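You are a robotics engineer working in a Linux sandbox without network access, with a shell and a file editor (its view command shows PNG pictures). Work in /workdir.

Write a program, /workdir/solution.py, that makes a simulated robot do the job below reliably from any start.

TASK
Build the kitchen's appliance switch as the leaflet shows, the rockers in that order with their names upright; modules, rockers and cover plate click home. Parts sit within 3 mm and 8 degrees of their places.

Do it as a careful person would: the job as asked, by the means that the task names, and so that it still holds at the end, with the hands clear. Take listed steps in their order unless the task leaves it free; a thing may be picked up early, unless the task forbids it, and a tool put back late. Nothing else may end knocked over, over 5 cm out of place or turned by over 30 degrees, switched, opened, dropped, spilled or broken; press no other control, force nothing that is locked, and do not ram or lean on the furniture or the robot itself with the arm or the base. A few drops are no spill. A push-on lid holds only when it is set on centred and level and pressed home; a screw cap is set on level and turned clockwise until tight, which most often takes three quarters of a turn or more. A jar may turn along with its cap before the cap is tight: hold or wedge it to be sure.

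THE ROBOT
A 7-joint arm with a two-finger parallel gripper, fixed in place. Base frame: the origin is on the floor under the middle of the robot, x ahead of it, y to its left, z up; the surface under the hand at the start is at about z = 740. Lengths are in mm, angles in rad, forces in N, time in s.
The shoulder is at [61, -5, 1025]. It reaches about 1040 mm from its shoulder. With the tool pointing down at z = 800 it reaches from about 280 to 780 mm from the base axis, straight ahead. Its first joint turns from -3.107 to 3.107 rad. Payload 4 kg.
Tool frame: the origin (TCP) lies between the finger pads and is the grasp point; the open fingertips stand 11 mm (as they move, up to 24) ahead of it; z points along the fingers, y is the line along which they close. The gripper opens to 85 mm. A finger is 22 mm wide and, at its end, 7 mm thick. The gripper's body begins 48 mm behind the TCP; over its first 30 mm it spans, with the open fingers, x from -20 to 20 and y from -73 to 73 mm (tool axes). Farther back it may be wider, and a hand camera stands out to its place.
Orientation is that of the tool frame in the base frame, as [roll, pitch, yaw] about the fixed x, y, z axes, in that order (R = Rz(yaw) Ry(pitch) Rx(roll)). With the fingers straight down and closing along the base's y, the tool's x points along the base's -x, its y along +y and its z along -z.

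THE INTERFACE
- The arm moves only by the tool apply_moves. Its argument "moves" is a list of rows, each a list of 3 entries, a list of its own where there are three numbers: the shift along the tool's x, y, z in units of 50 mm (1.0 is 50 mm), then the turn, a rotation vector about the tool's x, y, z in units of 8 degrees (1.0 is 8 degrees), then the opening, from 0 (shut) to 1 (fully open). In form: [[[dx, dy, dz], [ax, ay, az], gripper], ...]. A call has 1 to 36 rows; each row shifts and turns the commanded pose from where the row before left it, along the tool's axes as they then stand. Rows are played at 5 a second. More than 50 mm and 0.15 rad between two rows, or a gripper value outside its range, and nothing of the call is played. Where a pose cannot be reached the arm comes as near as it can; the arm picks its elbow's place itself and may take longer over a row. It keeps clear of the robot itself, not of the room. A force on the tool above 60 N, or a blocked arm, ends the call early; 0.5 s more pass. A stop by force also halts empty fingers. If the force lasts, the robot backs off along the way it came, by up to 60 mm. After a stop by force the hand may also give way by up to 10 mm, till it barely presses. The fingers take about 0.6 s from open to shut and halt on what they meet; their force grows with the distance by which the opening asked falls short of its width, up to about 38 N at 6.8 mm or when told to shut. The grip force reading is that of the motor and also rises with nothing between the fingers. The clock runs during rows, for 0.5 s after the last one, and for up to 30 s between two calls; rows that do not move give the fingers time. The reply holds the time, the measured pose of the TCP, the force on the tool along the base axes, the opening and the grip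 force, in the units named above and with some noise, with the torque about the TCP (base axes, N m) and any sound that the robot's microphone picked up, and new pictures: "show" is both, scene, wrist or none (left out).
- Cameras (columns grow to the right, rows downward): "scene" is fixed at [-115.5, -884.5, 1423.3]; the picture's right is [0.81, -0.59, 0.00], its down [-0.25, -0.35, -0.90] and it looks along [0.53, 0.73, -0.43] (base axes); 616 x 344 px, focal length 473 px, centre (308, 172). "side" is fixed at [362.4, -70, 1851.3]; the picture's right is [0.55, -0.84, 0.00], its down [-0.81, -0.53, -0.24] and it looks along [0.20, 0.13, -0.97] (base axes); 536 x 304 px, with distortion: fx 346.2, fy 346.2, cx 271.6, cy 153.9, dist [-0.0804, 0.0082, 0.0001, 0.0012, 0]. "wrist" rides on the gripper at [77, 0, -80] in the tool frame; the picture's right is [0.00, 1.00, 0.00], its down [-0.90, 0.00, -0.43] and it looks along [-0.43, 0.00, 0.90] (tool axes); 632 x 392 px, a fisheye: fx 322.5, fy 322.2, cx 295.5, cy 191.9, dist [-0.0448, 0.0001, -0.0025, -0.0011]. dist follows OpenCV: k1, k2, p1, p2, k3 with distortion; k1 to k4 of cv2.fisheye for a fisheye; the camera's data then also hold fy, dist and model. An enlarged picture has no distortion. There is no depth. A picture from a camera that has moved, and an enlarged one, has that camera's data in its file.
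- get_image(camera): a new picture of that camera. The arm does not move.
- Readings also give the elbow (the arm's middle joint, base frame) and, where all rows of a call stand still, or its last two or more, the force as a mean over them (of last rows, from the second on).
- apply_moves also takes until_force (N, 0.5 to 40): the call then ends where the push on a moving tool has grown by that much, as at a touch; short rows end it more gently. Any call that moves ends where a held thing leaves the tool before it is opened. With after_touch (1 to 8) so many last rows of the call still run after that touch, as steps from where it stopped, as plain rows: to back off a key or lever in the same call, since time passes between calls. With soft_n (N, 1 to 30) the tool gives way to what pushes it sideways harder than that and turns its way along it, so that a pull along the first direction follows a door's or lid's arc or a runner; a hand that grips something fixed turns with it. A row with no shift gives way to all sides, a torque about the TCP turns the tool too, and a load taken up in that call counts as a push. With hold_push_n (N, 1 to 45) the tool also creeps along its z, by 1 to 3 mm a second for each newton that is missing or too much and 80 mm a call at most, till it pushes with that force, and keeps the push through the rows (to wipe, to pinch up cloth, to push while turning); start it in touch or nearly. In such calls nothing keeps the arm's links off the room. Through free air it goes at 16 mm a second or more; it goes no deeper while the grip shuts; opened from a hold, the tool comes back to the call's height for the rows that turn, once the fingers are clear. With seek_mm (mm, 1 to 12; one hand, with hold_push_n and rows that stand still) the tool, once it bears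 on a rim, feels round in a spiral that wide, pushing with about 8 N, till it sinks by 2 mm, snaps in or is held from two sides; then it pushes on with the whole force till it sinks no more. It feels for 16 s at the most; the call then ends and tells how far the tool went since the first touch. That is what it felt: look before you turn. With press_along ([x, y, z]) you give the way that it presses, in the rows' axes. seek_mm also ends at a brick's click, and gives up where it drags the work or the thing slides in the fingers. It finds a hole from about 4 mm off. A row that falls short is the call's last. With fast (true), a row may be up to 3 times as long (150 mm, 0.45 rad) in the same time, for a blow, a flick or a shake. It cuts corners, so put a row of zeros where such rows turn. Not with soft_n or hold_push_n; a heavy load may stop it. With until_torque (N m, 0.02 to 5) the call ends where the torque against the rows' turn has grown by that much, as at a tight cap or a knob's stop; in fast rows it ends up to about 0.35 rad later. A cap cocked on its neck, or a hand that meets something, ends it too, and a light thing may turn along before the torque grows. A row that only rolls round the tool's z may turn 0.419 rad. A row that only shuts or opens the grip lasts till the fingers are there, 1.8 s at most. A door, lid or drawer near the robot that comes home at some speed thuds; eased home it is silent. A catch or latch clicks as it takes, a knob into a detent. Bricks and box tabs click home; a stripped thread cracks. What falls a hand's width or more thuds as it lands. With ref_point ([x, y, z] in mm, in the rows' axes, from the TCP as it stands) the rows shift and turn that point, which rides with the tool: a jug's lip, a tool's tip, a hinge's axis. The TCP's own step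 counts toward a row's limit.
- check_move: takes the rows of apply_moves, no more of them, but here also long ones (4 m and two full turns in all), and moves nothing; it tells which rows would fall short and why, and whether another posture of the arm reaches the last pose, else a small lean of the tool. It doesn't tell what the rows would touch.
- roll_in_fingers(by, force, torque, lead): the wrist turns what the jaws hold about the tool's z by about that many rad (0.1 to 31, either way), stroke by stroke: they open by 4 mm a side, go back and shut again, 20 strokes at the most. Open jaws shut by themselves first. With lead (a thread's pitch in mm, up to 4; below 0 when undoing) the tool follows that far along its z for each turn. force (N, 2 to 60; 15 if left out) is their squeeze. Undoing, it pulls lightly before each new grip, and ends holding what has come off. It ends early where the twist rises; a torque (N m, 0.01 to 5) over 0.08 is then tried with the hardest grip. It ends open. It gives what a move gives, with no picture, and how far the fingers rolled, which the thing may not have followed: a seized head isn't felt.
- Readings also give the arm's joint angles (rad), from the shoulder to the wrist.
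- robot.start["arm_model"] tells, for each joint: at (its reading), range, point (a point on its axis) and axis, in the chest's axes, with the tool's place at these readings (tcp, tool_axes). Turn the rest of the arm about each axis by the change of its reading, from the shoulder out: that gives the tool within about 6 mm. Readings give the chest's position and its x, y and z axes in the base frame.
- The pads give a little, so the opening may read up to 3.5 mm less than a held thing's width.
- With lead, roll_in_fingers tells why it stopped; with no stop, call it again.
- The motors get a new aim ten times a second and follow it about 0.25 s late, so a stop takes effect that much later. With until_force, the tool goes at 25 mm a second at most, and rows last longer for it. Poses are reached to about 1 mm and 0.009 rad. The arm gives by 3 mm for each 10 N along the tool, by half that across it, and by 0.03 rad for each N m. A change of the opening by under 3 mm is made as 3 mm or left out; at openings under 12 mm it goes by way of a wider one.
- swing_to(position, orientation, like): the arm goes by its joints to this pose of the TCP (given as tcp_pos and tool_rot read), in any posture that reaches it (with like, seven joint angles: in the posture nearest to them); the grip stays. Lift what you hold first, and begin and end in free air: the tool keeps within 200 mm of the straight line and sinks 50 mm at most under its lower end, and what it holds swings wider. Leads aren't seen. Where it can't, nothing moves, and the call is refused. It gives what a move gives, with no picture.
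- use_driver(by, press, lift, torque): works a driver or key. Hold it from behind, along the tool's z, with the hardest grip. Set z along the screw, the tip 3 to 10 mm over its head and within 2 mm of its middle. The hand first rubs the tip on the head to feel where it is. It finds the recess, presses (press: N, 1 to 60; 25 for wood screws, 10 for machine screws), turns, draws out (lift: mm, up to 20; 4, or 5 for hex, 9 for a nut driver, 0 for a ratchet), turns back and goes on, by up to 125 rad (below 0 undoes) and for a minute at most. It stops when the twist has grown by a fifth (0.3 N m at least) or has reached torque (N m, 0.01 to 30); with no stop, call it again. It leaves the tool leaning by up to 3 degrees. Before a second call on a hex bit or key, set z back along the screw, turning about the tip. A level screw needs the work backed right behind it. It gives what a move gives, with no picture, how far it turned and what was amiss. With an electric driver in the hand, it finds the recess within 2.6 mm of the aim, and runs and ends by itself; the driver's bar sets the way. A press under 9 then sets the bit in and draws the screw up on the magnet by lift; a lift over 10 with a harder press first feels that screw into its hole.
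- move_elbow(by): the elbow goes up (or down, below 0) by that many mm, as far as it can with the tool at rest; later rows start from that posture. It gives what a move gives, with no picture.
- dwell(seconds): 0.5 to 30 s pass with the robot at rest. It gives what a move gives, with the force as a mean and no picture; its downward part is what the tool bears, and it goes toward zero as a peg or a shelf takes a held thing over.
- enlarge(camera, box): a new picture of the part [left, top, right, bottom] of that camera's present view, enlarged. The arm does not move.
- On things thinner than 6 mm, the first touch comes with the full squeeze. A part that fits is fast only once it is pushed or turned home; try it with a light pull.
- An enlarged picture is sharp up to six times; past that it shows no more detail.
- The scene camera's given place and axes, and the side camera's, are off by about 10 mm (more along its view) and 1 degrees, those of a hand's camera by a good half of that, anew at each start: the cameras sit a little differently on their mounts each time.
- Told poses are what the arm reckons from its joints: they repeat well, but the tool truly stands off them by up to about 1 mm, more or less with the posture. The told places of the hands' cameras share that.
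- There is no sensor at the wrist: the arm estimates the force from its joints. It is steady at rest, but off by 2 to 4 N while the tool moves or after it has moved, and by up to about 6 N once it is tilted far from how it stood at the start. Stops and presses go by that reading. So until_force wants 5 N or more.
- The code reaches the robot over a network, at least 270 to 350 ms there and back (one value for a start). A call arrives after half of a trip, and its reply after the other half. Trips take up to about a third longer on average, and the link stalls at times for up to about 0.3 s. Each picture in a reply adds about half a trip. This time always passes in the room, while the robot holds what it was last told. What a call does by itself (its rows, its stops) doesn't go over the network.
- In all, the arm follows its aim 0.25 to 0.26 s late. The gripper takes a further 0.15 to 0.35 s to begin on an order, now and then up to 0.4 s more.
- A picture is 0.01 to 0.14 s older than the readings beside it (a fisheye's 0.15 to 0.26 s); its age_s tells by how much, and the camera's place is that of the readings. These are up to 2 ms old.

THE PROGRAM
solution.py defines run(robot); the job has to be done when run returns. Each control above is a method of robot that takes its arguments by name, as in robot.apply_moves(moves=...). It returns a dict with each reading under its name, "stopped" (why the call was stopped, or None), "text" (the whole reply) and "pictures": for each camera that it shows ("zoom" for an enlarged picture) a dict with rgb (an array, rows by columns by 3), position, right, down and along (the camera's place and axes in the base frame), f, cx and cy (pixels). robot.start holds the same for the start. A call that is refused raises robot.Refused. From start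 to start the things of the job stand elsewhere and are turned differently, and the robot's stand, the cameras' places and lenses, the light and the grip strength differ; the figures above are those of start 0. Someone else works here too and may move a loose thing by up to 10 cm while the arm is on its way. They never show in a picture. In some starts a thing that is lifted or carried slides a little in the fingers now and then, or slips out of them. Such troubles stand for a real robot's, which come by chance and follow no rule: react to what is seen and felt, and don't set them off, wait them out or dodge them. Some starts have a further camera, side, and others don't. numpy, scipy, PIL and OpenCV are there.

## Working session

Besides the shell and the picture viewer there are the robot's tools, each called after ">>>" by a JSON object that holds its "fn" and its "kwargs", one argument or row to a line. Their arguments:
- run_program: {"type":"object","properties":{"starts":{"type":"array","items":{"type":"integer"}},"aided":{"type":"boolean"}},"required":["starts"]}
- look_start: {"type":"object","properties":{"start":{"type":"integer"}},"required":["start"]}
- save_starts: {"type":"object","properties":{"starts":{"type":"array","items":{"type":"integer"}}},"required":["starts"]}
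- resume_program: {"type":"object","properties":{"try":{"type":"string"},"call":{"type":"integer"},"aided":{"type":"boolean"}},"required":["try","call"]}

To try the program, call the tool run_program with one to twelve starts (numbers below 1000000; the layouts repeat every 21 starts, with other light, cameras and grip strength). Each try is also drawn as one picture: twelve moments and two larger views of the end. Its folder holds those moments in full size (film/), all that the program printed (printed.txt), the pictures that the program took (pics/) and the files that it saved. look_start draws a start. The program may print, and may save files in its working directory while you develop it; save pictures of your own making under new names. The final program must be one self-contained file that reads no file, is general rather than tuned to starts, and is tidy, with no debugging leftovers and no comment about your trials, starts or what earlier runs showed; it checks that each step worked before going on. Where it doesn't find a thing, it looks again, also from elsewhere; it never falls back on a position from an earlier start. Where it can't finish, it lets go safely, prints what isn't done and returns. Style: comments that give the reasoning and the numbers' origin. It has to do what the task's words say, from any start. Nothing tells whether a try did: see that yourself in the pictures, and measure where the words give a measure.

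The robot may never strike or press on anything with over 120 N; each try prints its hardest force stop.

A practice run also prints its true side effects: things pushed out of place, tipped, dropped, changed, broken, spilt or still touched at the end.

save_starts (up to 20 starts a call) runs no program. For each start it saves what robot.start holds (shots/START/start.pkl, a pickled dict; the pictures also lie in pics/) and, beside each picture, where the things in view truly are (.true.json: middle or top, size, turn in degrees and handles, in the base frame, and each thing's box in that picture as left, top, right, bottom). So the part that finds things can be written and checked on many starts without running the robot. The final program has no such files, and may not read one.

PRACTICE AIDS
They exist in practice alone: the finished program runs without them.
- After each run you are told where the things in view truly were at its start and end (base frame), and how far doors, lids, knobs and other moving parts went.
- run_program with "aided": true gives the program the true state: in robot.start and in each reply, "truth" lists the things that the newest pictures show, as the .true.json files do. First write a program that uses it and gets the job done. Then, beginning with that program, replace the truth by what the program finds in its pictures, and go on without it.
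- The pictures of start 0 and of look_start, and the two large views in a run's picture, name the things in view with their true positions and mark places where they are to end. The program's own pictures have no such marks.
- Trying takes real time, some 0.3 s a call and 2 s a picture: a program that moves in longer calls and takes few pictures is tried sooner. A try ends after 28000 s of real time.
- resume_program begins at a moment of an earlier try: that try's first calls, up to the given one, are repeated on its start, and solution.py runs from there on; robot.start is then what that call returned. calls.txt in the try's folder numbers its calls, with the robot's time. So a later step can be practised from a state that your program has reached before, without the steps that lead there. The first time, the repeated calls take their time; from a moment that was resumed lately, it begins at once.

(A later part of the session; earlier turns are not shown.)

View /workdir/dev/a.png

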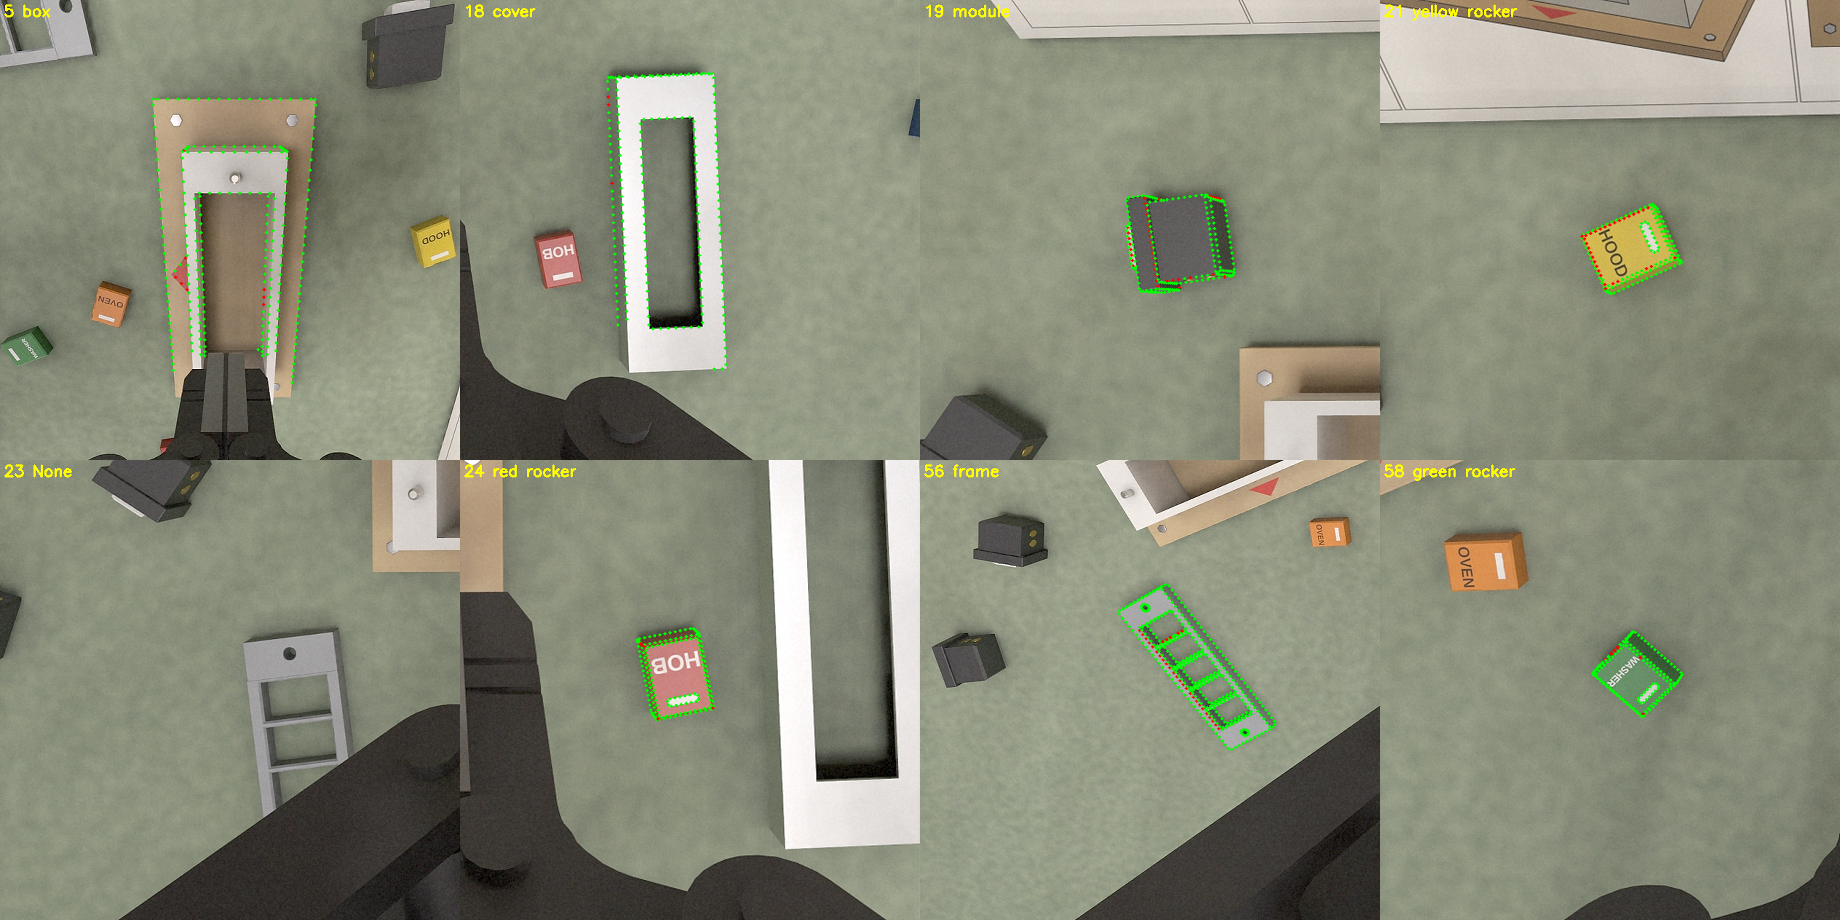

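```bash
cd /workdir; wc -l dev/src/*.py; cat dev/build.sh; cat dev/harness.py
```

```text
   96 dev/src/10_base.py
  170 dev/src/20_shapes.py
  183 dev/src/30_view.py
  246 dev/src/40_arm.py
  283 dev/src/50_bench.py
   74 dev/src/60_grasp.py
  375 dev/src/70_job.py
 1427 total
#!/bin/bash
# build.sh: core only; build.sh dev [extra]: solution with harness; build.sh final
cd /workdir; cat dev/src/*.py > dev/core.py
[ "$1" = dev ] && cat dev/core.py dev/harness.py $2 > solution.py
[ "$1" = final ] && cp dev/core.py solution.py
true


# ======== dev harness (never in the final file)
import pickle, time as _time, traceback, builtins
LOG=[];TXT=open('dev.txt','w');CALL=[0];NOW=[0.0]
def say(*a):
    TXT.write(f'[{CALL[0]:3d} {NOW[0]:6.1f}] '+' '.join(str(x) for x in a)+'\n');TXT.flush()
def r1(a,n=1): return np.round(np.asarray(a,float),n).tolist()
def p6(M): return r1(M[:3,3])+r1(Rotation.from_matrix(M[:3,:3]).as_euler('xyz',degrees=True))
def print(*a):
    say('PRINT',*a);builtins.print(f'[{CALL[0]} {NOW[0]:.0f}s]',*a)
class Proxy:
    def __init__(s,robot): s.r=robot;s.start=robot.start;s.Refused=robot.Refused
    def __getattr__(s,name):
        def f(**k):
            CALL[0]+=1;r=getattr(s.r,name)(**k);NOW[0]=r.get('time_s',NOW[0])
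            if 'tcp_pos' in r:
                o={a:b for a,b in k.items() if a!='moves'}
                say('   ',name,len(k.get('moves',[])),o or '','tcp',r['tcp_pos'],'F',r['ft_force'],'gap',r['finger_gap'],r['finger_force'],r.get('heard',''),r['stopped'] or '','q',r1(r['joint angles'],2) if len(k.get('moves',[]))>6 else '')
            LOG.append(('call',CALL[0],name,k,{a:b for a,b in r.items() if a!='pictures'}))
            return r
        return f
def world(b): return dict(things=[(t.shape.name,t.name,t.place.copy(),t.loose) for t in b.things],level=b.level,mount=b.mount.copy(),doubt=b.doubt,gap=b.arm.gap,tool=b.arm.tool.copy(),held=b.things.index(b.held) if b.held in b.things else None,hold=b.hold)
def hook(cls,name,after):
    f=getattr(cls,name)
    def g(self,*a,**k):
        pre=world(self) if cls is Bench else None
        if cls is Bench and name=='track': pre['guess']=a[0].place.copy();pre['index']=[i for i,t in enumerate(self.things) if t is k.get('instead',a[0])]
        t=_time.process_time()
        if cls is Job and name in('take','park','set_in','press','mount','survey','free_hand'): say('>',name,[getattr(x,'name',x) for x in a if isinstance(x,(str,Thing))])
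        r=f(self,*a,**k);after(self,a,k,r,pre,round(_time.process_time()-t,2));return r
    setattr(cls,name,g)
FITS=[]
_fit=View.fit
def fit(self,*a,**k):
    r=_fit(self,*a,**k);FITS.append(r);return r
View.fit=fit
def share_of(place): 
    s=[round(f[1],2) for f in FITS if f[0] is place] or [round(max(f[1] for f in FITS),2) if FITS else None];FITS.clear();return s[0]
def a_rec(b,a,k,r,pre,t):
    say('recognise',[s.name for s in a[0]],r1(a[1],0),'->',r and r.name,r and p6(r.place),share_of(r and r.place),t)
    LOG.append(('recognise',CALL[0],pre,[s.name for s in a[0]],a[1],r and (r.shape.name,r.name,r.place)))
def a_track(b,a,k,r,pre,t):
    d=difference(pre['guess'],a[0].place)
    say('track',a[0].name,bool(r),'moved',r1(d[:3],2),r1(d[3:]/DEG),share_of(a[0].place),t)
    LOG.append(('track',CALL[0],pre,a[0].shape.name,a[1:],{x:y for x,y in k.items() if x!='instead'},a[0].place.copy() if r else None))
hook(Bench,'recognise',a_rec);hook(Bench,'track',a_track)
hook(Bench,'scan',lambda b,a,k,r,pre,t:(say('scan',len(pre['things']),'->',len(b.things),t),LOG.append(('scan',CALL[0],pre,world(b)))))
hook(Bench,'calibrate',lambda b,a,k,r,pre,t:say('calibrate',r1(difference(np.eye(4),b.mount)*[1,1,1,1e3,1e3,1e3]),'level',round(b.level,2),p6(b.named('box')[0].place),[r1(difference(b.named('box')[0].place,x@b.mount@y)*[1,1,1,1e3,1e3,1e3]) for x,y in a[0]]))
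hook(Bench,'find_leaflet',lambda b,a,k,r,pre,t:say('leaflet',[p6(x.place) for x in b.named('leaflet')],share_of(None),t))
hook(Bench,'read_order',lambda b,a,k,r,pre,t:say('order',r,t))
for n in ('take','park','set_in','press','mount','survey','free_hand'): hook(Job,n,lambda *a:None)
hook(Job,'relocation',lambda j,a,k,r,pre,t:say('relocation',a[0].name,r and ('cost',round(r[0].cost,2),'w',r[0].width,'lean',round(np.degrees(np.arccos(-(a[0].place@r[0].tool)[2,2])))),t))
JOB=[]
_init=Job.__init__
def init(self,robot): _init(self,robot);JOB.append(self)
Job.__init__=init
_run=run
def run(robot):
    try: (globals().get('dev_run') or _run)(Proxy(robot))
    except Exception: print(traceback.format_exc()[-900:])
    finally:
        b=JOB[0].bench
        pickle.dump(dict(log=LOG,world=world(b),bare=b.bare,start={a:b for a,b in robot.start.items() if a!='pictures'},lens={a:b for a,b in robot.start['pictures']['wrist'].items() if a!='rgb'}),open('log.pkl','wb'))
        builtins.print('calls',CALL[0],'t',NOW[0],'cpu',round(_time.process_time()))
```

```bash
cd /workdir; cat dev/src/10_base.py dev/src/20_shapes.py
```

```text
"""Build the five-gang appliance switch that the leaflet shows.

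The hand camera finds every part by fitting its known outline to enlarged
pictures. A part that lies on its side, or too far out for a hand that points
straight down, is first set upright on a free spot. Each part is then taken
from above, measured again in the fingers over its seat, set in and pressed
until it snaps. Lengths are in mm, angles in rad, forces in N; a pose is a
4 x 4 matrix in the robot's base frame unless its name says otherwise.
"""
import itertools
from functools import cached_property

import cv2
import numpy as np
from scipy import ndimage
from scipy.optimize import least_squares, linear_sum_assignment
from scipy.spatial import ConvexHull
from scipy.spatial.transform import Rotation

DEG = np.pi / 180
X, Y, Z = np.eye(3)


class Trouble(Exception):
    """A step did not work; the caller may look again and try otherwise."""


# ---------------------------------------------------------------- geometry

def pose(rotation=np.eye(3), position=(0, 0, 0)):
    matrix = np.eye(4)
    matrix[:3, :3], matrix[:3, 3] = rotation, position
    return matrix


def shift(*position):
    return pose(position=np.ravel(position))


def turn(vector):
    return pose(Rotation.from_rotvec(vector).as_matrix())


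def nudge(step):
    """The pose of a six-vector: a shift, then a rotation vector."""
    return shift(step[:3]) @ turn(step[3:])


def inverse(matrix):
    return pose(matrix[:3, :3].T, -matrix[:3, :3].T @ matrix[:3, 3])


def carry(matrix, points):
    return np.asarray(points) @ matrix[:3, :3].T + matrix[:3, 3]


def difference(a, b):
    """The six-vector that leads from pose a to pose b, in a's axes."""
    step = inverse(a) @ b
    return np.r_[step[:3, 3], Rotation.from_matrix(step[:3, :3]).as_rotvec()]


def length(vectors):
    return np.linalg.norm(vectors, axis=-1)


def unit(vectors):
    return vectors / np.maximum(length(vectors), 1e-9)[..., None]


def wrap(angle):
    return (angle + np.pi) % (2 * np.pi) - np.pi


def heading(vector):
    return np.arctan2(vector[1], vector[0])


def swing(a, b):
    """The shortest rotation vector that takes unit vector a to unit vector b."""
    axis = np.cross(a, b)
    if length(axis) < 1e-9 and a @ b < 0:
        return np.pi * unit(np.cross(a, a[[1, 2, 0]] + [0.1, 0, 0]))
    return unit(axis) * np.arctan2(length(axis), a @ b)


def ring(half_x, half_y, z, x=0.0, y=0.0):
    """The corners of a level rectangle."""
    return np.array([[x + i * half_x, y + j * half_y, z]
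                     for i, j in ((-1, -1), (1, -1), (1, 1), (-1, 1))], float)


def block(x0, x1, y0, y1, z0, z1):
    return np.array(list(itertools.product((x0, x1), (y0, y1), (z0, z1))), float)


# ---------------------------------------------------------------- the things

def wires(*rings):
    """The edges round each ring of corners, and from each ring to the next."""
    rings = np.array(rings)
    around = np.stack([rings, np.roll(rings, -1, 1)], 2).reshape(-1, 2, 3)
    across = np.stack([rings[:-1], rings[1:]], 2).reshape(-1, 2, 3)
    return np.vstack([around, across])


def circle(radius, x, z):
    angles = np.arange(12) * 30 * DEG
    return wires(np.c_[x + radius * np.cos(angles), radius * np.sin(angles), np.full(12, z)])


def walls(outer_x, outer_y, inner_x, inner_y, z0, z1):
    """Four blocks round a rectangular opening."""
    half = [block(-outer_x, outer_x, inner_y, outer_y, z0, z1),
            block(inner_x, outer_x, -outer_y, outer_y, z0, z1)]
    return half + [corners * [-1, -1, 1] for corners in half]


def faces(corners):
    """The planes (outward normal, offset) that bound a convex solid."""
    return np.unique(ConvexHull(corners).equations.round(6), axis=0)


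def hidden(points, eye, solids, depth=1.0):
    """Whether a solid lies on the line from the eye, up to `depth` times the way to each point."""
    result = np.zeros(points.shape[:-1], bool)
    for planes in solids:
        # The solid counts as 0.1 mm smaller, so that it does not hide its own edges.
        height = eye @ planes[:, :3].T + planes[:, 3] + 0.1
        climb = (points - eye) @ planes[:, :3].T
        share = -height / np.where(np.abs(climb) < 1e-9, 1e-9, climb)
        result |= np.where(climb < -1e-9, share, 0).max(-1) < np.where(climb >= -1e-9, share, depth).min(-1)
    return result


class Shape:
    """A rigid thing: convex solids, the edges that a picture may show, and how to hold it.

    A grip is (middle, closing axis, width, half size of the faces that the pads meet).
    A mark tells front from back: a point on it and a plain point to either side.
    """

    def __init__(self, name, solids, edges, grips=(), mark=None):
        self.name, self.solids, self.grips, self.mark = name, solids, grips, mark
        self.planes = [faces(corners) for corners in solids]
        self.corners = np.vstack(solids)
        low, high = self.corners.min(0), self.corners.max(0)
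        self.middle, self.radius = (low + high) / 2, length(high - low) / 2
        edges = np.vstack(edges)
        spans = edges[:, 1] - edges[:, 0]
        self.step = 1.3 + self.radius / 25      # between edge points, and between the places of a search
        counts = np.ceil(length(spans) / self.step).astype(int)
        self.points = np.vstack([edge[0] + np.outer((np.arange(count) + 0.5) / count, span)
                                 for edge, span, count in zip(edges, spans, counts)])
        self.directions = np.repeat(unit(spans), counts, 0)
        # Points in and closely round the thing: there a picture shows either it or the table.
        rim = 4 + self.radius / 10
        self.cloud = np.random.default_rng(0).uniform(low - rim, high + rim, (250, 3))
        # A loose part may lie on any side, upright first; the long ones do not stand on end.
        sides = [side for side in (-Z, Z, X, -X, Y, -Y) if abs(side @ (high - low)) < 60] if grips else [-Z]
        self.rests = [self.rest(side) for side in sides]

    def rest(self, side):
        """The pose of the thing as it lies with that side on the plane z = 0, over the origin."""
        planes = faces(self.corners - self.middle)
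        lowest = planes[np.argmax(planes[:, :3] @ side / -planes[:, 3])]
        return shift(0, 0, -lowest[3]) @ turn(swing(lowest[:3], -Z)) @ shift(-self.middle)


# The kit's sizes, measured from close pictures. x runs along the row of five
# and y away from the reader; a part's origin is in the face that it is seated on.
PITCH = 25.0
WINDOWS = PITCH * np.arange(-2, 3)
ARROW = np.array([[0, -45, -40], [15, -33, -40], [-15, -33, -40]], float)

BOX = Shape(        # with its board; the origin is in the middle of the box's top
    "box",
    [block(-115, 115, -50, 50, -52, -40), block(-78, -72, -3, 3, 0, 7), block(72, 78, -3, 3, 0, 7),
     *walls(88, 29, 66, 23, -40, 0)],
    [wires(ring(115, 50, -52), ring(115, 50, -40)), wires(ring(88, 29, -40), ring(88, 29, 0)),
     wires(ring(66, 23, -40), ring(66, 23, 0)), wires(ARROW), circle(3, -75, 0), circle(3, 75, 0)],
    mark=np.array([[0, -39, -40], [-22, -39, -40], [22, -39, -40]], float))

FRAME = Shape(
    "frame",
    walls(84, 25, 60.8, 18.3, 0, 8) + [block(x + 10.8, x + 14.2, -19, 19, 0, 7.5) for x in WINDOWS[:4]],
    [wires(ring(84, 25, 0), ring(84, 25, 8)), circle(3.6, -75, 8), circle(3.6, 75, 8)]
    + [wires(ring(*size, x)) for x in WINDOWS for size in ((11.8, 19.3, 8), (10.8, 18.3, 7), (10.8, 18.3, 0))],
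    [((0, 0, 4), Y, 50.0, (84, 0, 4)), ((0, 0, 4), X, 28.4, (0, 18, 4))])

FLANGE = [ring(12, 21, 0), ring(12, 21, 8)]
BODY = [ring(10.5, 18, 0), ring(10.5, 18, -25.4), ring(8.9, 16.4, -27)]
NUB = [ring(6, 10, 8), ring(6, 10, 11.8), ring(4.8, 8.8, 13)]
MODULE = Shape(
    "module",
    [np.vstack(rings) for rings in (FLANGE, BODY, NUB)],
    [wires(*rings) for rings in (FLANGE, BODY, NUB)],
    [((0, 0, 4), Y, 42.0, (12, 0, 4)), ((0, 0, 4), X, 24.0, (0, 21, 4)), ((0, 0, -7), Z, 40.0, (5, 9, 0))])

CAP = [ring(11.5, 15, 0), ring(11.5, 15, 11), ring(10.5, 14, 12)]
NAME_BAR = ring(6, 1.5, 12, y=9)
ROCKER = Shape(
    "rocker",
    [np.vstack(CAP)],
    [wires(*CAP), wires(NAME_BAR), wires(ring(6.3, 10.3, 0))],
    [((0, 0, 6), Y, 30.0, (11, 0, 6)), ((0, 0, 6), X, 23.0, (0, 15, 6)), ((0, 0, 6), Z, 12.0, (10, 14, 0))],
    mark=np.array([[0, 9, 12], [-8.3, 9, 12], [8.3, 9, 12]]))

COVER = Shape(
    "cover",
    walls(88, 29, 62.5, 16, 17, 20) + walls(88, 29, 85, 26, 0, 17),
    [wires(ring(88, 29, 0), ring(88, 29, 20)), wires(ring(62.5, 16, 20)), wires(ring(85, 26, 0))],
    [((0, 0, 10), Y, 58.0, (88, 0, 10)), ((75, 0, 15), X, 25.5, (0, 16, 5)), ((-75, 0, 15), X, 25.5, (0, 16, 5))])

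# An A3 sheet that leans back on its foot plate; the origin is under the middle of its lower edge.
SHEET = shift(0, 0, 8) @ turn(60 * DEG * X)
PAGE = carry(SHEET, ring(210, 148.5, 0, y=148.5))
LEAFLET = Shape("leaflet", [np.vstack([PAGE, PAGE + [0, 4, 0], block(-210, 210, 0, 193, 0, 0)])], [wires(PAGE)])
# On the sheet: the middle of the row of rockers in the view 'from above', and its pitch.
PANEL, PANEL_PITCH = np.array([126.0, 62.0, 0.0]), 15.0


def fingertip(gap):
    """How far the tips stand ahead of the TCP: the fingers swing on links of 57 mm."""
    return np.sqrt(57.15 ** 2 - (gap / 2 - 5.6) ** 2) - 32.75


def finger_solids(gap):
    """What hides things from the hand camera: pads, their backs and the links, in tool axes."""
    tip, face = fingertip(gap), gap / 2
    half = [block(-11.5, 11.5, face - 0.3, face + 8, tip - 40, tip + 0.5),
            block(-9, 9, face + 6, face + 17, tip - 45, tip - 4),
            np.vstack([block(-16, 16, face - 2, face + 30, tip - 60, tip - 42), block(-20, 20, 5, 74, -95, -85)])]
    return half + [corners * [1, -1, 1] for corners in half]


class Thing:
    """Something on the bench or in the fingers."""

    def __init__(self, shape, place, name=None):
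        self.shape, self.place, self.name = shape, place, name or shape.name
        self.loose = bool(shape.grips)

    @property
    def middle(self):
        return carry(self.place, self.shape.middle)

    @property
    def up(self):
        """The upward direction in the thing's own axes."""
        return self.place[2, :3]

    @property
    def solids(self):
        return [carry(self.place, corners) for corners in self.shape.solids]

    def distance(self, points):
        """How far these points are from the thing, at least."""
        local = carry(inverse(self.place), points)
        result = length(local - self.shape.middle) - self.shape.radius
        near = result < 100
        exact = np.min([(local[near] @ planes[:, :3].T + planes[:, 3]).max(-1) for planes in self.shape.planes], 0)
        result[near] = np.maximum(result[near], exact)
        return result
```

```bash
cd /workdir; cat dev/src/30_view.py
```

```text
# ---------------------------------------------------------------- pictures

def sample(image, pixels):
    """The image's values at these places, blended between pixels; zero outside."""
    flat = pixels.reshape(-1, pixels.shape[-2], 2).astype(np.float32)
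    values = cv2.remap(image, flat, None, cv2.INTER_LINEAR)
    return values.reshape(pixels.shape[:-1] + image.shape[2:])


def blur(image, sigma):
    return cv2.GaussianBlur(image, (0, 0), sigma)


class View:
    """A picture from the hand camera, plain (fisheye) or enlarged, and what blocks its sight."""

    def __init__(self, picture, mount, tool, gap):
        axes = Rotation.from_matrix(np.array([picture[key] for key in ("right", "down", "along")]).T)
        self.told = pose(axes.as_matrix(), picture["position"])
        self.camera = self.told @ mount
        self.eye = self.camera[:3, 3]
        self.focal = np.array([picture["f"], picture.get("fy", picture["f"])])
        self.centre = np.array([picture["cx"], picture["cy"]]) - 0.5
        self.bend = np.r_[1, picture["dist"]] if picture.get("model") == "fisheye" else None
        self.rgb = np.asarray(picture["rgb"], np.float32)
        self.size = np.array(self.rgb.shape[1::-1])
        # A camera's grain grows with the root of the brightness, so in the root it is even.
        self.root = blur(np.sqrt(self.rgb + 4), 1.0)
        self.slopes = [cv2.Sobel(self.root, cv2.CV_32F, i, 1 - i, scale=1 / 8) for i in (1, 0)]
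        self.grain = float(np.median(length(np.dstack(self.slopes))))
        self.fingers = [carry(tool, corners) for corners in finger_solids(gap)]
        self.screens = list(self.fingers)

    def project(self, points):
        local = carry(inverse(self.camera), points)
        if self.bend is None:
            return local[..., :2] / np.maximum(local[..., 2:], 1) * self.focal + self.centre
        angle = np.minimum(np.arctan2(length(local[..., :2]), local[..., 2]), 1.4)
        radius = angle * np.polyval(self.bend[::-1], angle ** 2)
        return unit(local[..., :2]) * radius[..., None] * self.focal + self.centre

    def ground(self, pixels, z):
        """Where the rays of these pixels meet the level z."""
        flat = (np.asarray(pixels, float) - self.centre) / self.focal
        if self.bend is not None:
            angles = np.linspace(0, 1.4, 200)
            angle = np.interp(length(flat), angles * np.polyval(self.bend[::-1], angles ** 2), angles)
            flat = unit(flat) * np.tan(angle)[..., None]
        rays = np.insert(flat, 2, 1, -1) @ self.camera[:3, :3].T
        return self.eye + rays * ((z - self.eye[2]) / np.minimum(rays[..., 2], -1e-3))[..., None]

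    def scale(self, point):
        """Pixels for each mm, at this point."""
        return self.focal[0] / length(point - self.eye)

    def holds(self, points, margin=4):
        """Whether these points are inside the picture; a fisheye's ends 58 degrees off its axis."""
        pixels = self.project(points)
        return (((pixels > margin) & (pixels < self.size - 1 - margin)).all(-1)
                & (unit(points - self.eye) @ self.camera[:3, 2] > np.cos(58 * DEG)))

    def shows(self, points):
        return self.holds(points) & ~hidden(points, self.eye, [faces(corners) for corners in self.screens])

    def paint(self, solids):
        """The mask of the pixels that these solids cover."""
        mask = np.zeros(self.rgb.shape[:2], np.uint8)
        for corners in solids:
            # A fisheye bends straight edges, so points along them are projected too.
            points = np.linspace(corners[:, None], corners[None], 7).reshape(-1, 3)
            points = points[unit(points - self.eye) @ self.camera[:3, 2] > 0.2]
            if len(points) > 2:
                cv2.fillConvexPoly(mask, cv2.convexHull(self.project(points).round().astype(np.int32)), 1)
        return mask > 0

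    @cached_property
    def foreign(self):
        """For each pixel, from -1 where it shows the bench's green top to 1 where it does not.

        Hue tells more than brightness, which shadows change. Sunlight tints the
        top in patches, so each pixel is compared with the green ones round it.
        """
        logs = np.log(blur(self.rgb, 0.8 if self.bend is not None else 2.5) + 3)
        look = np.dstack([logs[..., 1] - logs[..., 0], logs[..., 1] - logs[..., 2], logs[..., 1] / 7])
        green = (look[..., 0] > 0) & (look[..., 1] > 0.1) & (look[..., 0] + look[..., 1] > 0.25)
        if green.mean() < 0.02:
            return np.ones(green.shape, np.float32)
        usual = np.median(look[green], 0)
        odd = length(look - usual) / 2
        for _ in range(3):
            weight = (green & (odd < 0.1)).astype(np.float32)[..., None]
            wide = blur(cv2.resize(np.dstack([(look - usual) * weight, weight]), None, fx=1 / 8, fy=1 / 8,
                                   interpolation=cv2.INTER_AREA), 3 if self.bend is not None else 10)
            odd = length(look - usual - cv2.resize(wide[..., :3] / (wide[..., 3:] + 0.02), tuple(self.size)))
        return np.clip((odd - 0.14) / 0.05, -1, 1).astype(np.float32)

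    def outline(self, shape, place, others=True):
        """The shape's edge points that are in sight, their pixels, and the edges' normals there."""
        points = carry(place, shape.points)
        seen = ~hidden(shape.points, carry(inverse(place), self.eye), shape.planes)
        if others:
            seen &= self.shows(points)
        pixels = self.project(points[seen])
        along = unit(self.project(carry(place, shape.points + 0.1 * shape.directions)[seen]) - pixels)
        return points[seen], pixels, along[:, ::-1] * [1, -1]

    def ridges(self, pixels, normals, reach):
        """Where picture edges cross each normal, in pixels from its point, and how clearly (0 to 1)."""
        steps = np.arange(-reach - 2, reach + 3.0)
        spots = pixels[:, None] + steps[:, None] * normals[:, None]
        along = normals[:, None, ::-1] * [1, -1]
        profile = sum(sample(self.root, spots + aside * along) for aside in (-3, -1.5, 0, 1.5, 3)) / 5
        slope = length(profile[:, 2:] - profile[:, :-2]) / 2
        before, here, after = slope[:, :-2], slope[:, 1:-1], slope[:, 2:]
        peak = (here > before) & (here >= after)
        offsets = steps[2:-2] + 0.5 * peak * (before - after) / np.minimum(before - 2 * here + after, -1e-6)
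        return offsets, peak * here ** 3 / (here ** 3 + (2 * self.grain) ** 3)

    def contrast(self, shape, place, offsets=np.zeros((1, 3))):
        """How well the shape parts 'not table' from 'table' (1 at best), for each shift of it."""
        inside = hidden(shape.cloud, carry(inverse(place), self.eye), shape.planes, 9.0)
        values = sample(self.clear_foreign, self.project(carry(place, shape.cloud) + offsets[:, None]))
        return (values[:, inside].mean(1) - values[:, ~inside].mean(1)) / 2

    def marked(self, shape, place):
        """From 0.3 if the shape's mark stands out where it should, to -0.3 if it does so at the other end."""
        if shape.mark is None:
            return 0.0
        evidence = []
        for points in (shape.mark, shape.mark * [-1, -1, 1]):
            mark, left, right = sample(self.root, self.project(carry(place, points)))
            seen = self.shows(carry(place, points)) & ~hidden(points, carry(inverse(place), self.eye), shape.planes)
            evidence.append(np.clip(min(length(mark - left), length(mark - right)) / 2, 0, 1) - 0.5 if seen.all() else 0)
        return 0.4 * evidence[0] - 0.2 * evidence[1]

    @cached_property
    def clear_foreign(self):
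        return self.foreign * ~self.paint(self.screens)

    def search(self, shape, places, offsets, step, on_table):
        """Score each place at each offset (a grid `step` mm wide); the best score and pose for each place."""
        sx, sy = self.slopes
        sigma = max(1.0, 0.4 * step * self.scale(carry(places[0], shape.middle)))
        # The doubled angle of the picture's slope tells an edge's direction, whichever side is brighter.
        tensor = blur(np.dstack([(sx * sx - sy * sy).sum(2), 2 * (sx * sy).sum(2), (sx * sx + sy * sy).sum(2)]), sigma)
        field = tensor[..., :2] / (tensor[..., 2:] + (2 * self.grain) ** 2) * ~self.paint(self.screens)[..., None]
        results = []
        for place in places:
            points, _, normals = self.outline(shape, place, others=False)
            doubled = np.c_[normals[:, 0] ** 2 - normals[:, 1] ** 2, 2 * normals[:, 0] * normals[:, 1]]
            scores = (sample(field, self.project(points[::2] + offsets[:, None])) * doubled[::2]).sum(2).mean(1)
            if on_table:
                scores += self.contrast(shape, place, offsets)
            results.append((scores.max(), shift(offsets[scores.argmax()]) @ place))
        return sorted(results, key=lambda result: -result[0])

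    def fit(self, shape, guess, spread, axes=np.eye(3), reach=4.0):
        """Draw the shape's edges onto the picture's, from up to `reach` mm off.

        `spread` is how far the guess may be off (three shifts, three turns, along `axes`).
        Gives the pose and the share of the edge points in sight that lie on an edge.
        """
        anchor = pose(axes, carry(guess, shape.middle))
        local, step, place = inverse(anchor) @ guess, np.zeros(6), guess
        probes = np.array([0.01] * 3 + [1e-4] * 3)
        for width in np.r_[np.geomspace(max(2, reach * self.scale(anchor[:3, 3]) / 2), 1.2, 9), 1.2, 1.2]:
            points, pixels, normals = self.outline(shape, place)
            if len(points) < 20:
                return guess, 0.0
            offsets, clearness = self.ridges(pixels, normals, int(2.5 * width) + 1)
            pull = clearness * np.exp(-0.5 * (offsets / width) ** 2)
            aim = (pull * offsets).sum(1) / (pull.sum(1) + 1e-9)
            # Neighbouring points err alike, so each counts as good to the search's width only.
            weight = np.minimum(pull.sum(1), 1) / width ** 2
            own = carry(inverse(place), points)
            rates = np.array([((self.project(carry(anchor @ nudge(step + change) @ local, own)) - pixels)
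                               * normals).sum(1) for change in np.diag(probes)]) / probes[:, None]
            step = step + np.linalg.solve((rates * weight) @ rates.T + np.diag(np.power(spread, -2.0)),
                                          (rates * weight) @ aim - step / np.square(spread))
            place = anchor @ nudge(step) @ local
        return place, float(pull.max(1).mean())
```

```bash
cd /workdir; cat dev/src/40_arm.py
```

```text
# ---------------------------------------------------------------- the arm

DOWN = turn(np.pi * X)      # fingers straight down, the camera toward +x
HAND_LENGTH = 310           # from the wrist's centre to the TCP, by the arm's model
# The arm swings its elbow aside when a wrist joint comes within about 0.3 rad
# of its end or the upper arm stands upright, and it is slow and soft when
# stretched, so plans keep inside this.
JOINT_LOW = np.array([-2.7, 0.12, -2.7, 0.22, -2.7, -1.85, -2.7])
JOINT_HIGH = np.array([2.7, 1.9, 2.7, 2.35, 2.7, 1.85, 2.7])
ROW_MM, ROW_RAD = 45.0, 0.14    # a little under the limits of one row


def hand_spheres(gap):
    """Spheres (x, y, z, radius in tool axes) that cover fingers, body and camera."""
    tip, face = fingertip(gap), gap / 2
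    half = [(x, face + 3.75, tip - back, 4.0) for x in (-7, 0, 7) for back in (4, 13, 23, 33)]
    half += [(0, face + 8, tip - 13, 7.5), (0, face + 9, tip - 27, 8.5),
             (0, face + 12, tip - 44, 14), (0, face + 22, tip - 54, 14),
             (0, face / 2 + 40, -58, 15), (0, 58, -78, 20), (0, face / 2 + 8, -50, 20),
             (0, 12, -86, 36), (55, 22, -140, 26)]
    middle = [(0, 0, -125, 45), (0, 0, -165, 48), (84, 0, -96, 23), (-42, 0, -100, 30)]
    half = np.array(half, float)
    return np.vstack([half, half * [1, -1, 1, 1], middle])


class Chain:
    """The arm's kinematics, for many postures at once."""

    def __init__(self, start):
        model = start["arm_model"]
        chest = pose(np.array(start["chest axes"]).T, start["chest position"])
        self.zero = np.array(model["at"])
        self.points = carry(chest, model["point"])
        self.axes = unit(np.array(model["axis"]) @ chest[:3, :3].T)
        self.cross = np.array([np.cross(np.eye(3), axis) for axis in self.axes])
        axes = Rotation.from_matrix(np.array(model["tool_axes"]).T).as_matrix()
        self.tool = chest @ pose(axes, model["tcp"])
        self.hub = self.points[0] * [1, 1, 0]       # on the floor, under the first joint

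    def forward(self, joints):
        """The tool's poses, and each joint's point and axis."""
        moved = np.tile(np.eye(4), (len(joints), 1, 1))
        link = moved.copy()
        points, axes = np.empty((2, len(joints), 7, 3))
        for i, (point, cross) in enumerate(zip(self.points, self.cross)):
            points[:, i] = moved[:, :3, :3] @ point + moved[:, :3, 3]
            axes[:, i] = moved[:, :3, :3] @ self.axes[i]
            angle = (joints[:, i] - self.zero[i])[:, None, None]
            link[:, :3, :3] = np.eye(3) + np.sin(angle) * cross + (1 - np.cos(angle)) * (cross @ cross)
            link[:, :3, 3] = point - link[:, :3, :3] @ point
            moved = moved @ link
        return moved @ self.tool, points, axes

    def approach(self, joints, goals, rounds, free=np.ones(7)):
        """Move toward the goals by least joint motion, as the arm itself does.

        Gives the joints, their points, and whether each goal was met inside the limits.
        """
        for i in range(rounds + 1):
            tools, points, axes = self.forward(joints)
            twist = Rotation.from_matrix(goals[:, :3, :3] @ tools[:, :3, :3].transpose(0, 2, 1))
            error = np.hstack([(goals[:, :3, 3] - tools[:, :3, 3]) / 1000, twist.as_rotvec()])
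            if i == rounds:
                break
            lever = np.cross(axes, tools[:, None, :3, 3] - points) / 1000
            columns = np.concatenate([lever, axes], 2) * free[:, None]
            square = columns.transpose(0, 2, 1) @ columns + 2e-5 * np.eye(6)
            step = (columns @ np.linalg.solve(square, error[..., None]))[..., 0]
            joints = joints + step / np.maximum(1, np.abs(step).max(1, keepdims=True) / 0.35)
        return joints, points, (length(error[:, :3]) < 0.002) & (length(error[:, 3:]) < 0.01)

    def solve(self, goals):
        """Postures with the elbow on top for these tool poses, their points, and which exist."""
        wrist = goals[:, :3, 3] - HAND_LENGTH * goals[:, :3, 2] - self.hub
        bearing = np.arctan2(wrist[:, 1], wrist[:, 0])
        joints = np.tile([0, 0.8, 0, 1.2, 0, 1.0, 0], (len(goals), 1))
        joints[:, 0] = bearing
        joints[:, 6] = wrap(self.twists(goals) + heading((goals[:, :3, 3] - self.hub).T) - bearing)
        joints, points, met = self.approach(joints, goals, 16, np.array([1, 1, 0.3, 1, 1, 1, 1]))
        return joints, points, met & self.allows(joints)

    @staticmethod
    def allows(joints, now=None):
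        """Inside the planning limits, or at least no further out than now."""
        low = JOINT_LOW if now is None else np.minimum(JOINT_LOW, now - 0.06)
        high = JOINT_HIGH if now is None else np.maximum(JOINT_HIGH, now + 0.06)
        return ((joints > low) & (joints < high)).all(-1)

    def twists(self, tools):
        return self.to_polar(tools)[:, 5]

    def to_polar(self, tools):
        """Radius, bearing, height, the tool's lean (a level rotation vector) and its twist.

        Lean and twist count from 'straight down, camera outward', where the last
        joint is at zero; a path that is straight in these numbers suits the arm.
        """
        offset = tools[:, :3, 3] - self.hub
        bearing = heading(offset.T)
        local = Rotation.from_rotvec(np.outer(-bearing, Z)).as_matrix() @ tools[:, :3, :3]
        axis = np.cross(-Z, local[:, :, 2])
        lean = unit(axis) * np.arctan2(length(axis), -local[:, 2, 2])[:, None]
        upright = Rotation.from_rotvec(-lean).as_matrix() @ local
        return np.c_[length(offset[:, :2]), bearing, offset[:, 2], lean[:, :2], heading(upright[:, :, 0].T)]

    def from_polar(self, polar):
        radius, bearing, height, lean_x, lean_y, twist = np.atleast_2d(polar).T
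        rotation = (Rotation.from_rotvec(np.outer(bearing, Z))
                    * Rotation.from_rotvec(np.c_[lean_x, lean_y, 0 * twist])
                    * Rotation.from_rotvec(np.outer(twist, Z)))
        tools = np.tile(np.eye(4), (len(radius), 1, 1))
        tools[:, :3, :3] = rotation.as_matrix() @ DOWN[:3, :3]
        tools[:, :3, 3] = self.hub + np.c_[radius * np.cos(bearing), radius * np.sin(bearing), height]
        return tools

    @staticmethod
    def spheres(points):
        """Centres of spheres along upper arm, forearm and wrist."""
        spans = [(1, 3, np.linspace(0.3, 1, 8)), (3, 5, np.linspace(0.15, 1, 7)), (5, 6, np.array([0.3, 0.6]))]
        return np.concatenate([points[:, None, a] + (points[:, b] - points[:, a])[:, None] * share[:, None]
                               for a, b, share in spans], 1)


def line(a, b, step_mm=ROW_MM):
    """Poses on the straight way from a to b, one for each row."""
    step = difference(a, b)
    count = int(np.ceil(max(length(step[:3]) / step_mm, length(step[3:]) / ROW_RAD, 1e-6)))
    return [a @ nudge(step * (i + 1) / count) for i in range(count)]


class Arm:
    """Plays paths on the robot and keeps its latest readings."""

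    def __init__(self, robot):
        self.robot, self.chain = robot, Chain(robot.start)
        self.note(robot.start)
        # Rows count from the commanded pose, which differs from the measured one under load.
        self.aim, self.opening = self.tool, 85.0

    def note(self, reply):
        self.tool = pose(Rotation.from_euler("xyz", reply["tool_rot"]).as_matrix(), reply["tcp_pos"])
        self.joints, self.gap = np.array(reply["joint angles"]), reply["finger_gap"]
        self.push, self.heard = reply["ft_force"][2], str(reply.get("heard", ""))

    def play(self, path, opening=None, **options):
        """Follow the poses, one a row; gives the reason if the robot stopped early."""
        if opening is not None:
            self.opening = float(np.clip(opening, 0, 85))
        steps = [difference(a, b) for a, b in zip([self.aim] + path, path)]
        rows = [[(step[:3] / 50).tolist(), (step[3:] / (8 * DEG)).tolist(), self.opening / 85] for step in steps]
        for first in range(0, len(rows), 36):
            reply = self.robot.apply_moves(moves=rows[first:first + 36], **options)
            self.note(reply)
            if reply["stopped"]:
                self.aim = self.tool
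                return reply["stopped"]
        self.aim = path[-1]
        return None

    def follow(self, path, opening=None):
        """A move through free air."""
        stopped = self.play(path, opening)
        if stopped or length(self.tool[:3, 3] - path[-1][:3, 3]) > 8:
            self.aim = self.tool
            raise Trouble(f"the arm did not get there ({stopped or 'out of reach'})")

    def go(self, goal):
        self.follow(line(self.aim, goal))

    def grip(self, opening):
        self.play([self.aim], opening)

    def rise(self, height):
        """Go straight up from the commanded pose; once free, the tool is where it is told to be."""
        stopped = self.play(line(self.aim, shift(0, 0, height) @ self.aim, 25))
        if length(self.tool[:3, 3] - self.aim[:3, 3]) > 2 and abs(self.push) < 8:
            self.aim = self.tool
        return stopped

    def feel(self, goal, force=8, speed=25):
        """Go toward the goal until something resists; whether it did. The force reading wanders by 4 N."""
        return bool(self.play(line(self.aim, goal, speed / 5), until_force=force))

    def settle(self, goal, go=True):
        """Friction leaves the tool up to 1 mm off its aim; aim past the goal until it stands on it."""
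        if go:
            self.go(goal)
        for _ in range(4):
            error = difference(self.tool, goal)
            if length(error[:2]) < 0.3 and length(error[3:]) < 0.007:
                break
            self.go(self.aim @ nudge(0.8 * error))

    def lift_elbow(self):
        """Plans count on an elbow on top of the arm, but it drifts aside over many moves."""
        points = self.chain.forward(self.joints[None])[1][0]
        aside = unit(np.cross(Z, points[5] - points[1])) @ (points[3] - points[1])
        if abs(aside) > 70:
            self.note(self.robot.move_elbow(by=200))

    def route(self, joints, start, goal, room):
        """A path from start to goal that the arm can follow with room to spare, and its last posture.

        `room` tells for tool poses and arm points how far they stay from everything.
        Low paths come first, so that a part which slips has not far to fall.
        """
        a, b = self.chain.to_polar(np.array([start, goal]))
        a[5] = joints[6] + wrap(a[5] - joints[6])
        for lift, radius in itertools.product((None, 0, 40, 90, 160, 250, 340), (None, 600, 480)):
            corners = np.array([a, a, b, b])
            if lift is not None:
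                corners[1:3, 2] = max(a[2], b[2]) + lift
            if radius is not None:
                corners[1:3, 0] = radius
            path = [start]
            for here, there in zip(corners, corners[1:]):
                fine = self.chain.from_polar(np.linspace(here, there, 9))
                steps = np.array([difference(u, v) for u, v in zip(fine, fine[1:])])
                count = int(np.ceil(8 * max(length(steps[:, :3]).max() / ROW_MM, length(steps[:, 3:]).max() / ROW_RAD)
                                    - 1e-3))
                # Each leg begins with a row at rest, or the lagging arm would cut the corner.
                if count:
                    path += list(self.chain.from_polar(np.linspace(here, there, count + 1)))[len(path) == 1:]
            path.append(goal)
            end = self.rehearse(joints, path, room)
            if end is not None:
                return path[1:], end
        return None, None

    def rehearse(self, joints, path, room):
        """The last posture on this path, if all of it is in reach and as free as its ends, up to 20 mm."""
        tools = np.array([a @ nudge(difference(a, b) * share) for a, b in zip(path, path[1:]) for share in (0, 0.5)]
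                         + path[-1:])
        free = room(tools, None)
        if free.min() < min(20, free[0] - 2, free[-1] - 2):
            return None
        postures, skeletons = joints[None], []
        for tool in tools:
            postures, points, met = self.chain.approach(postures, tool[None], 3)
            if not (met & self.chain.allows(postures, joints))[0]:
                return None
            skeletons.append(points[0])
        free = room(None, np.array(skeletons))
        return postures[0] if free.min() >= min(0, free[0] - 2) else None
```

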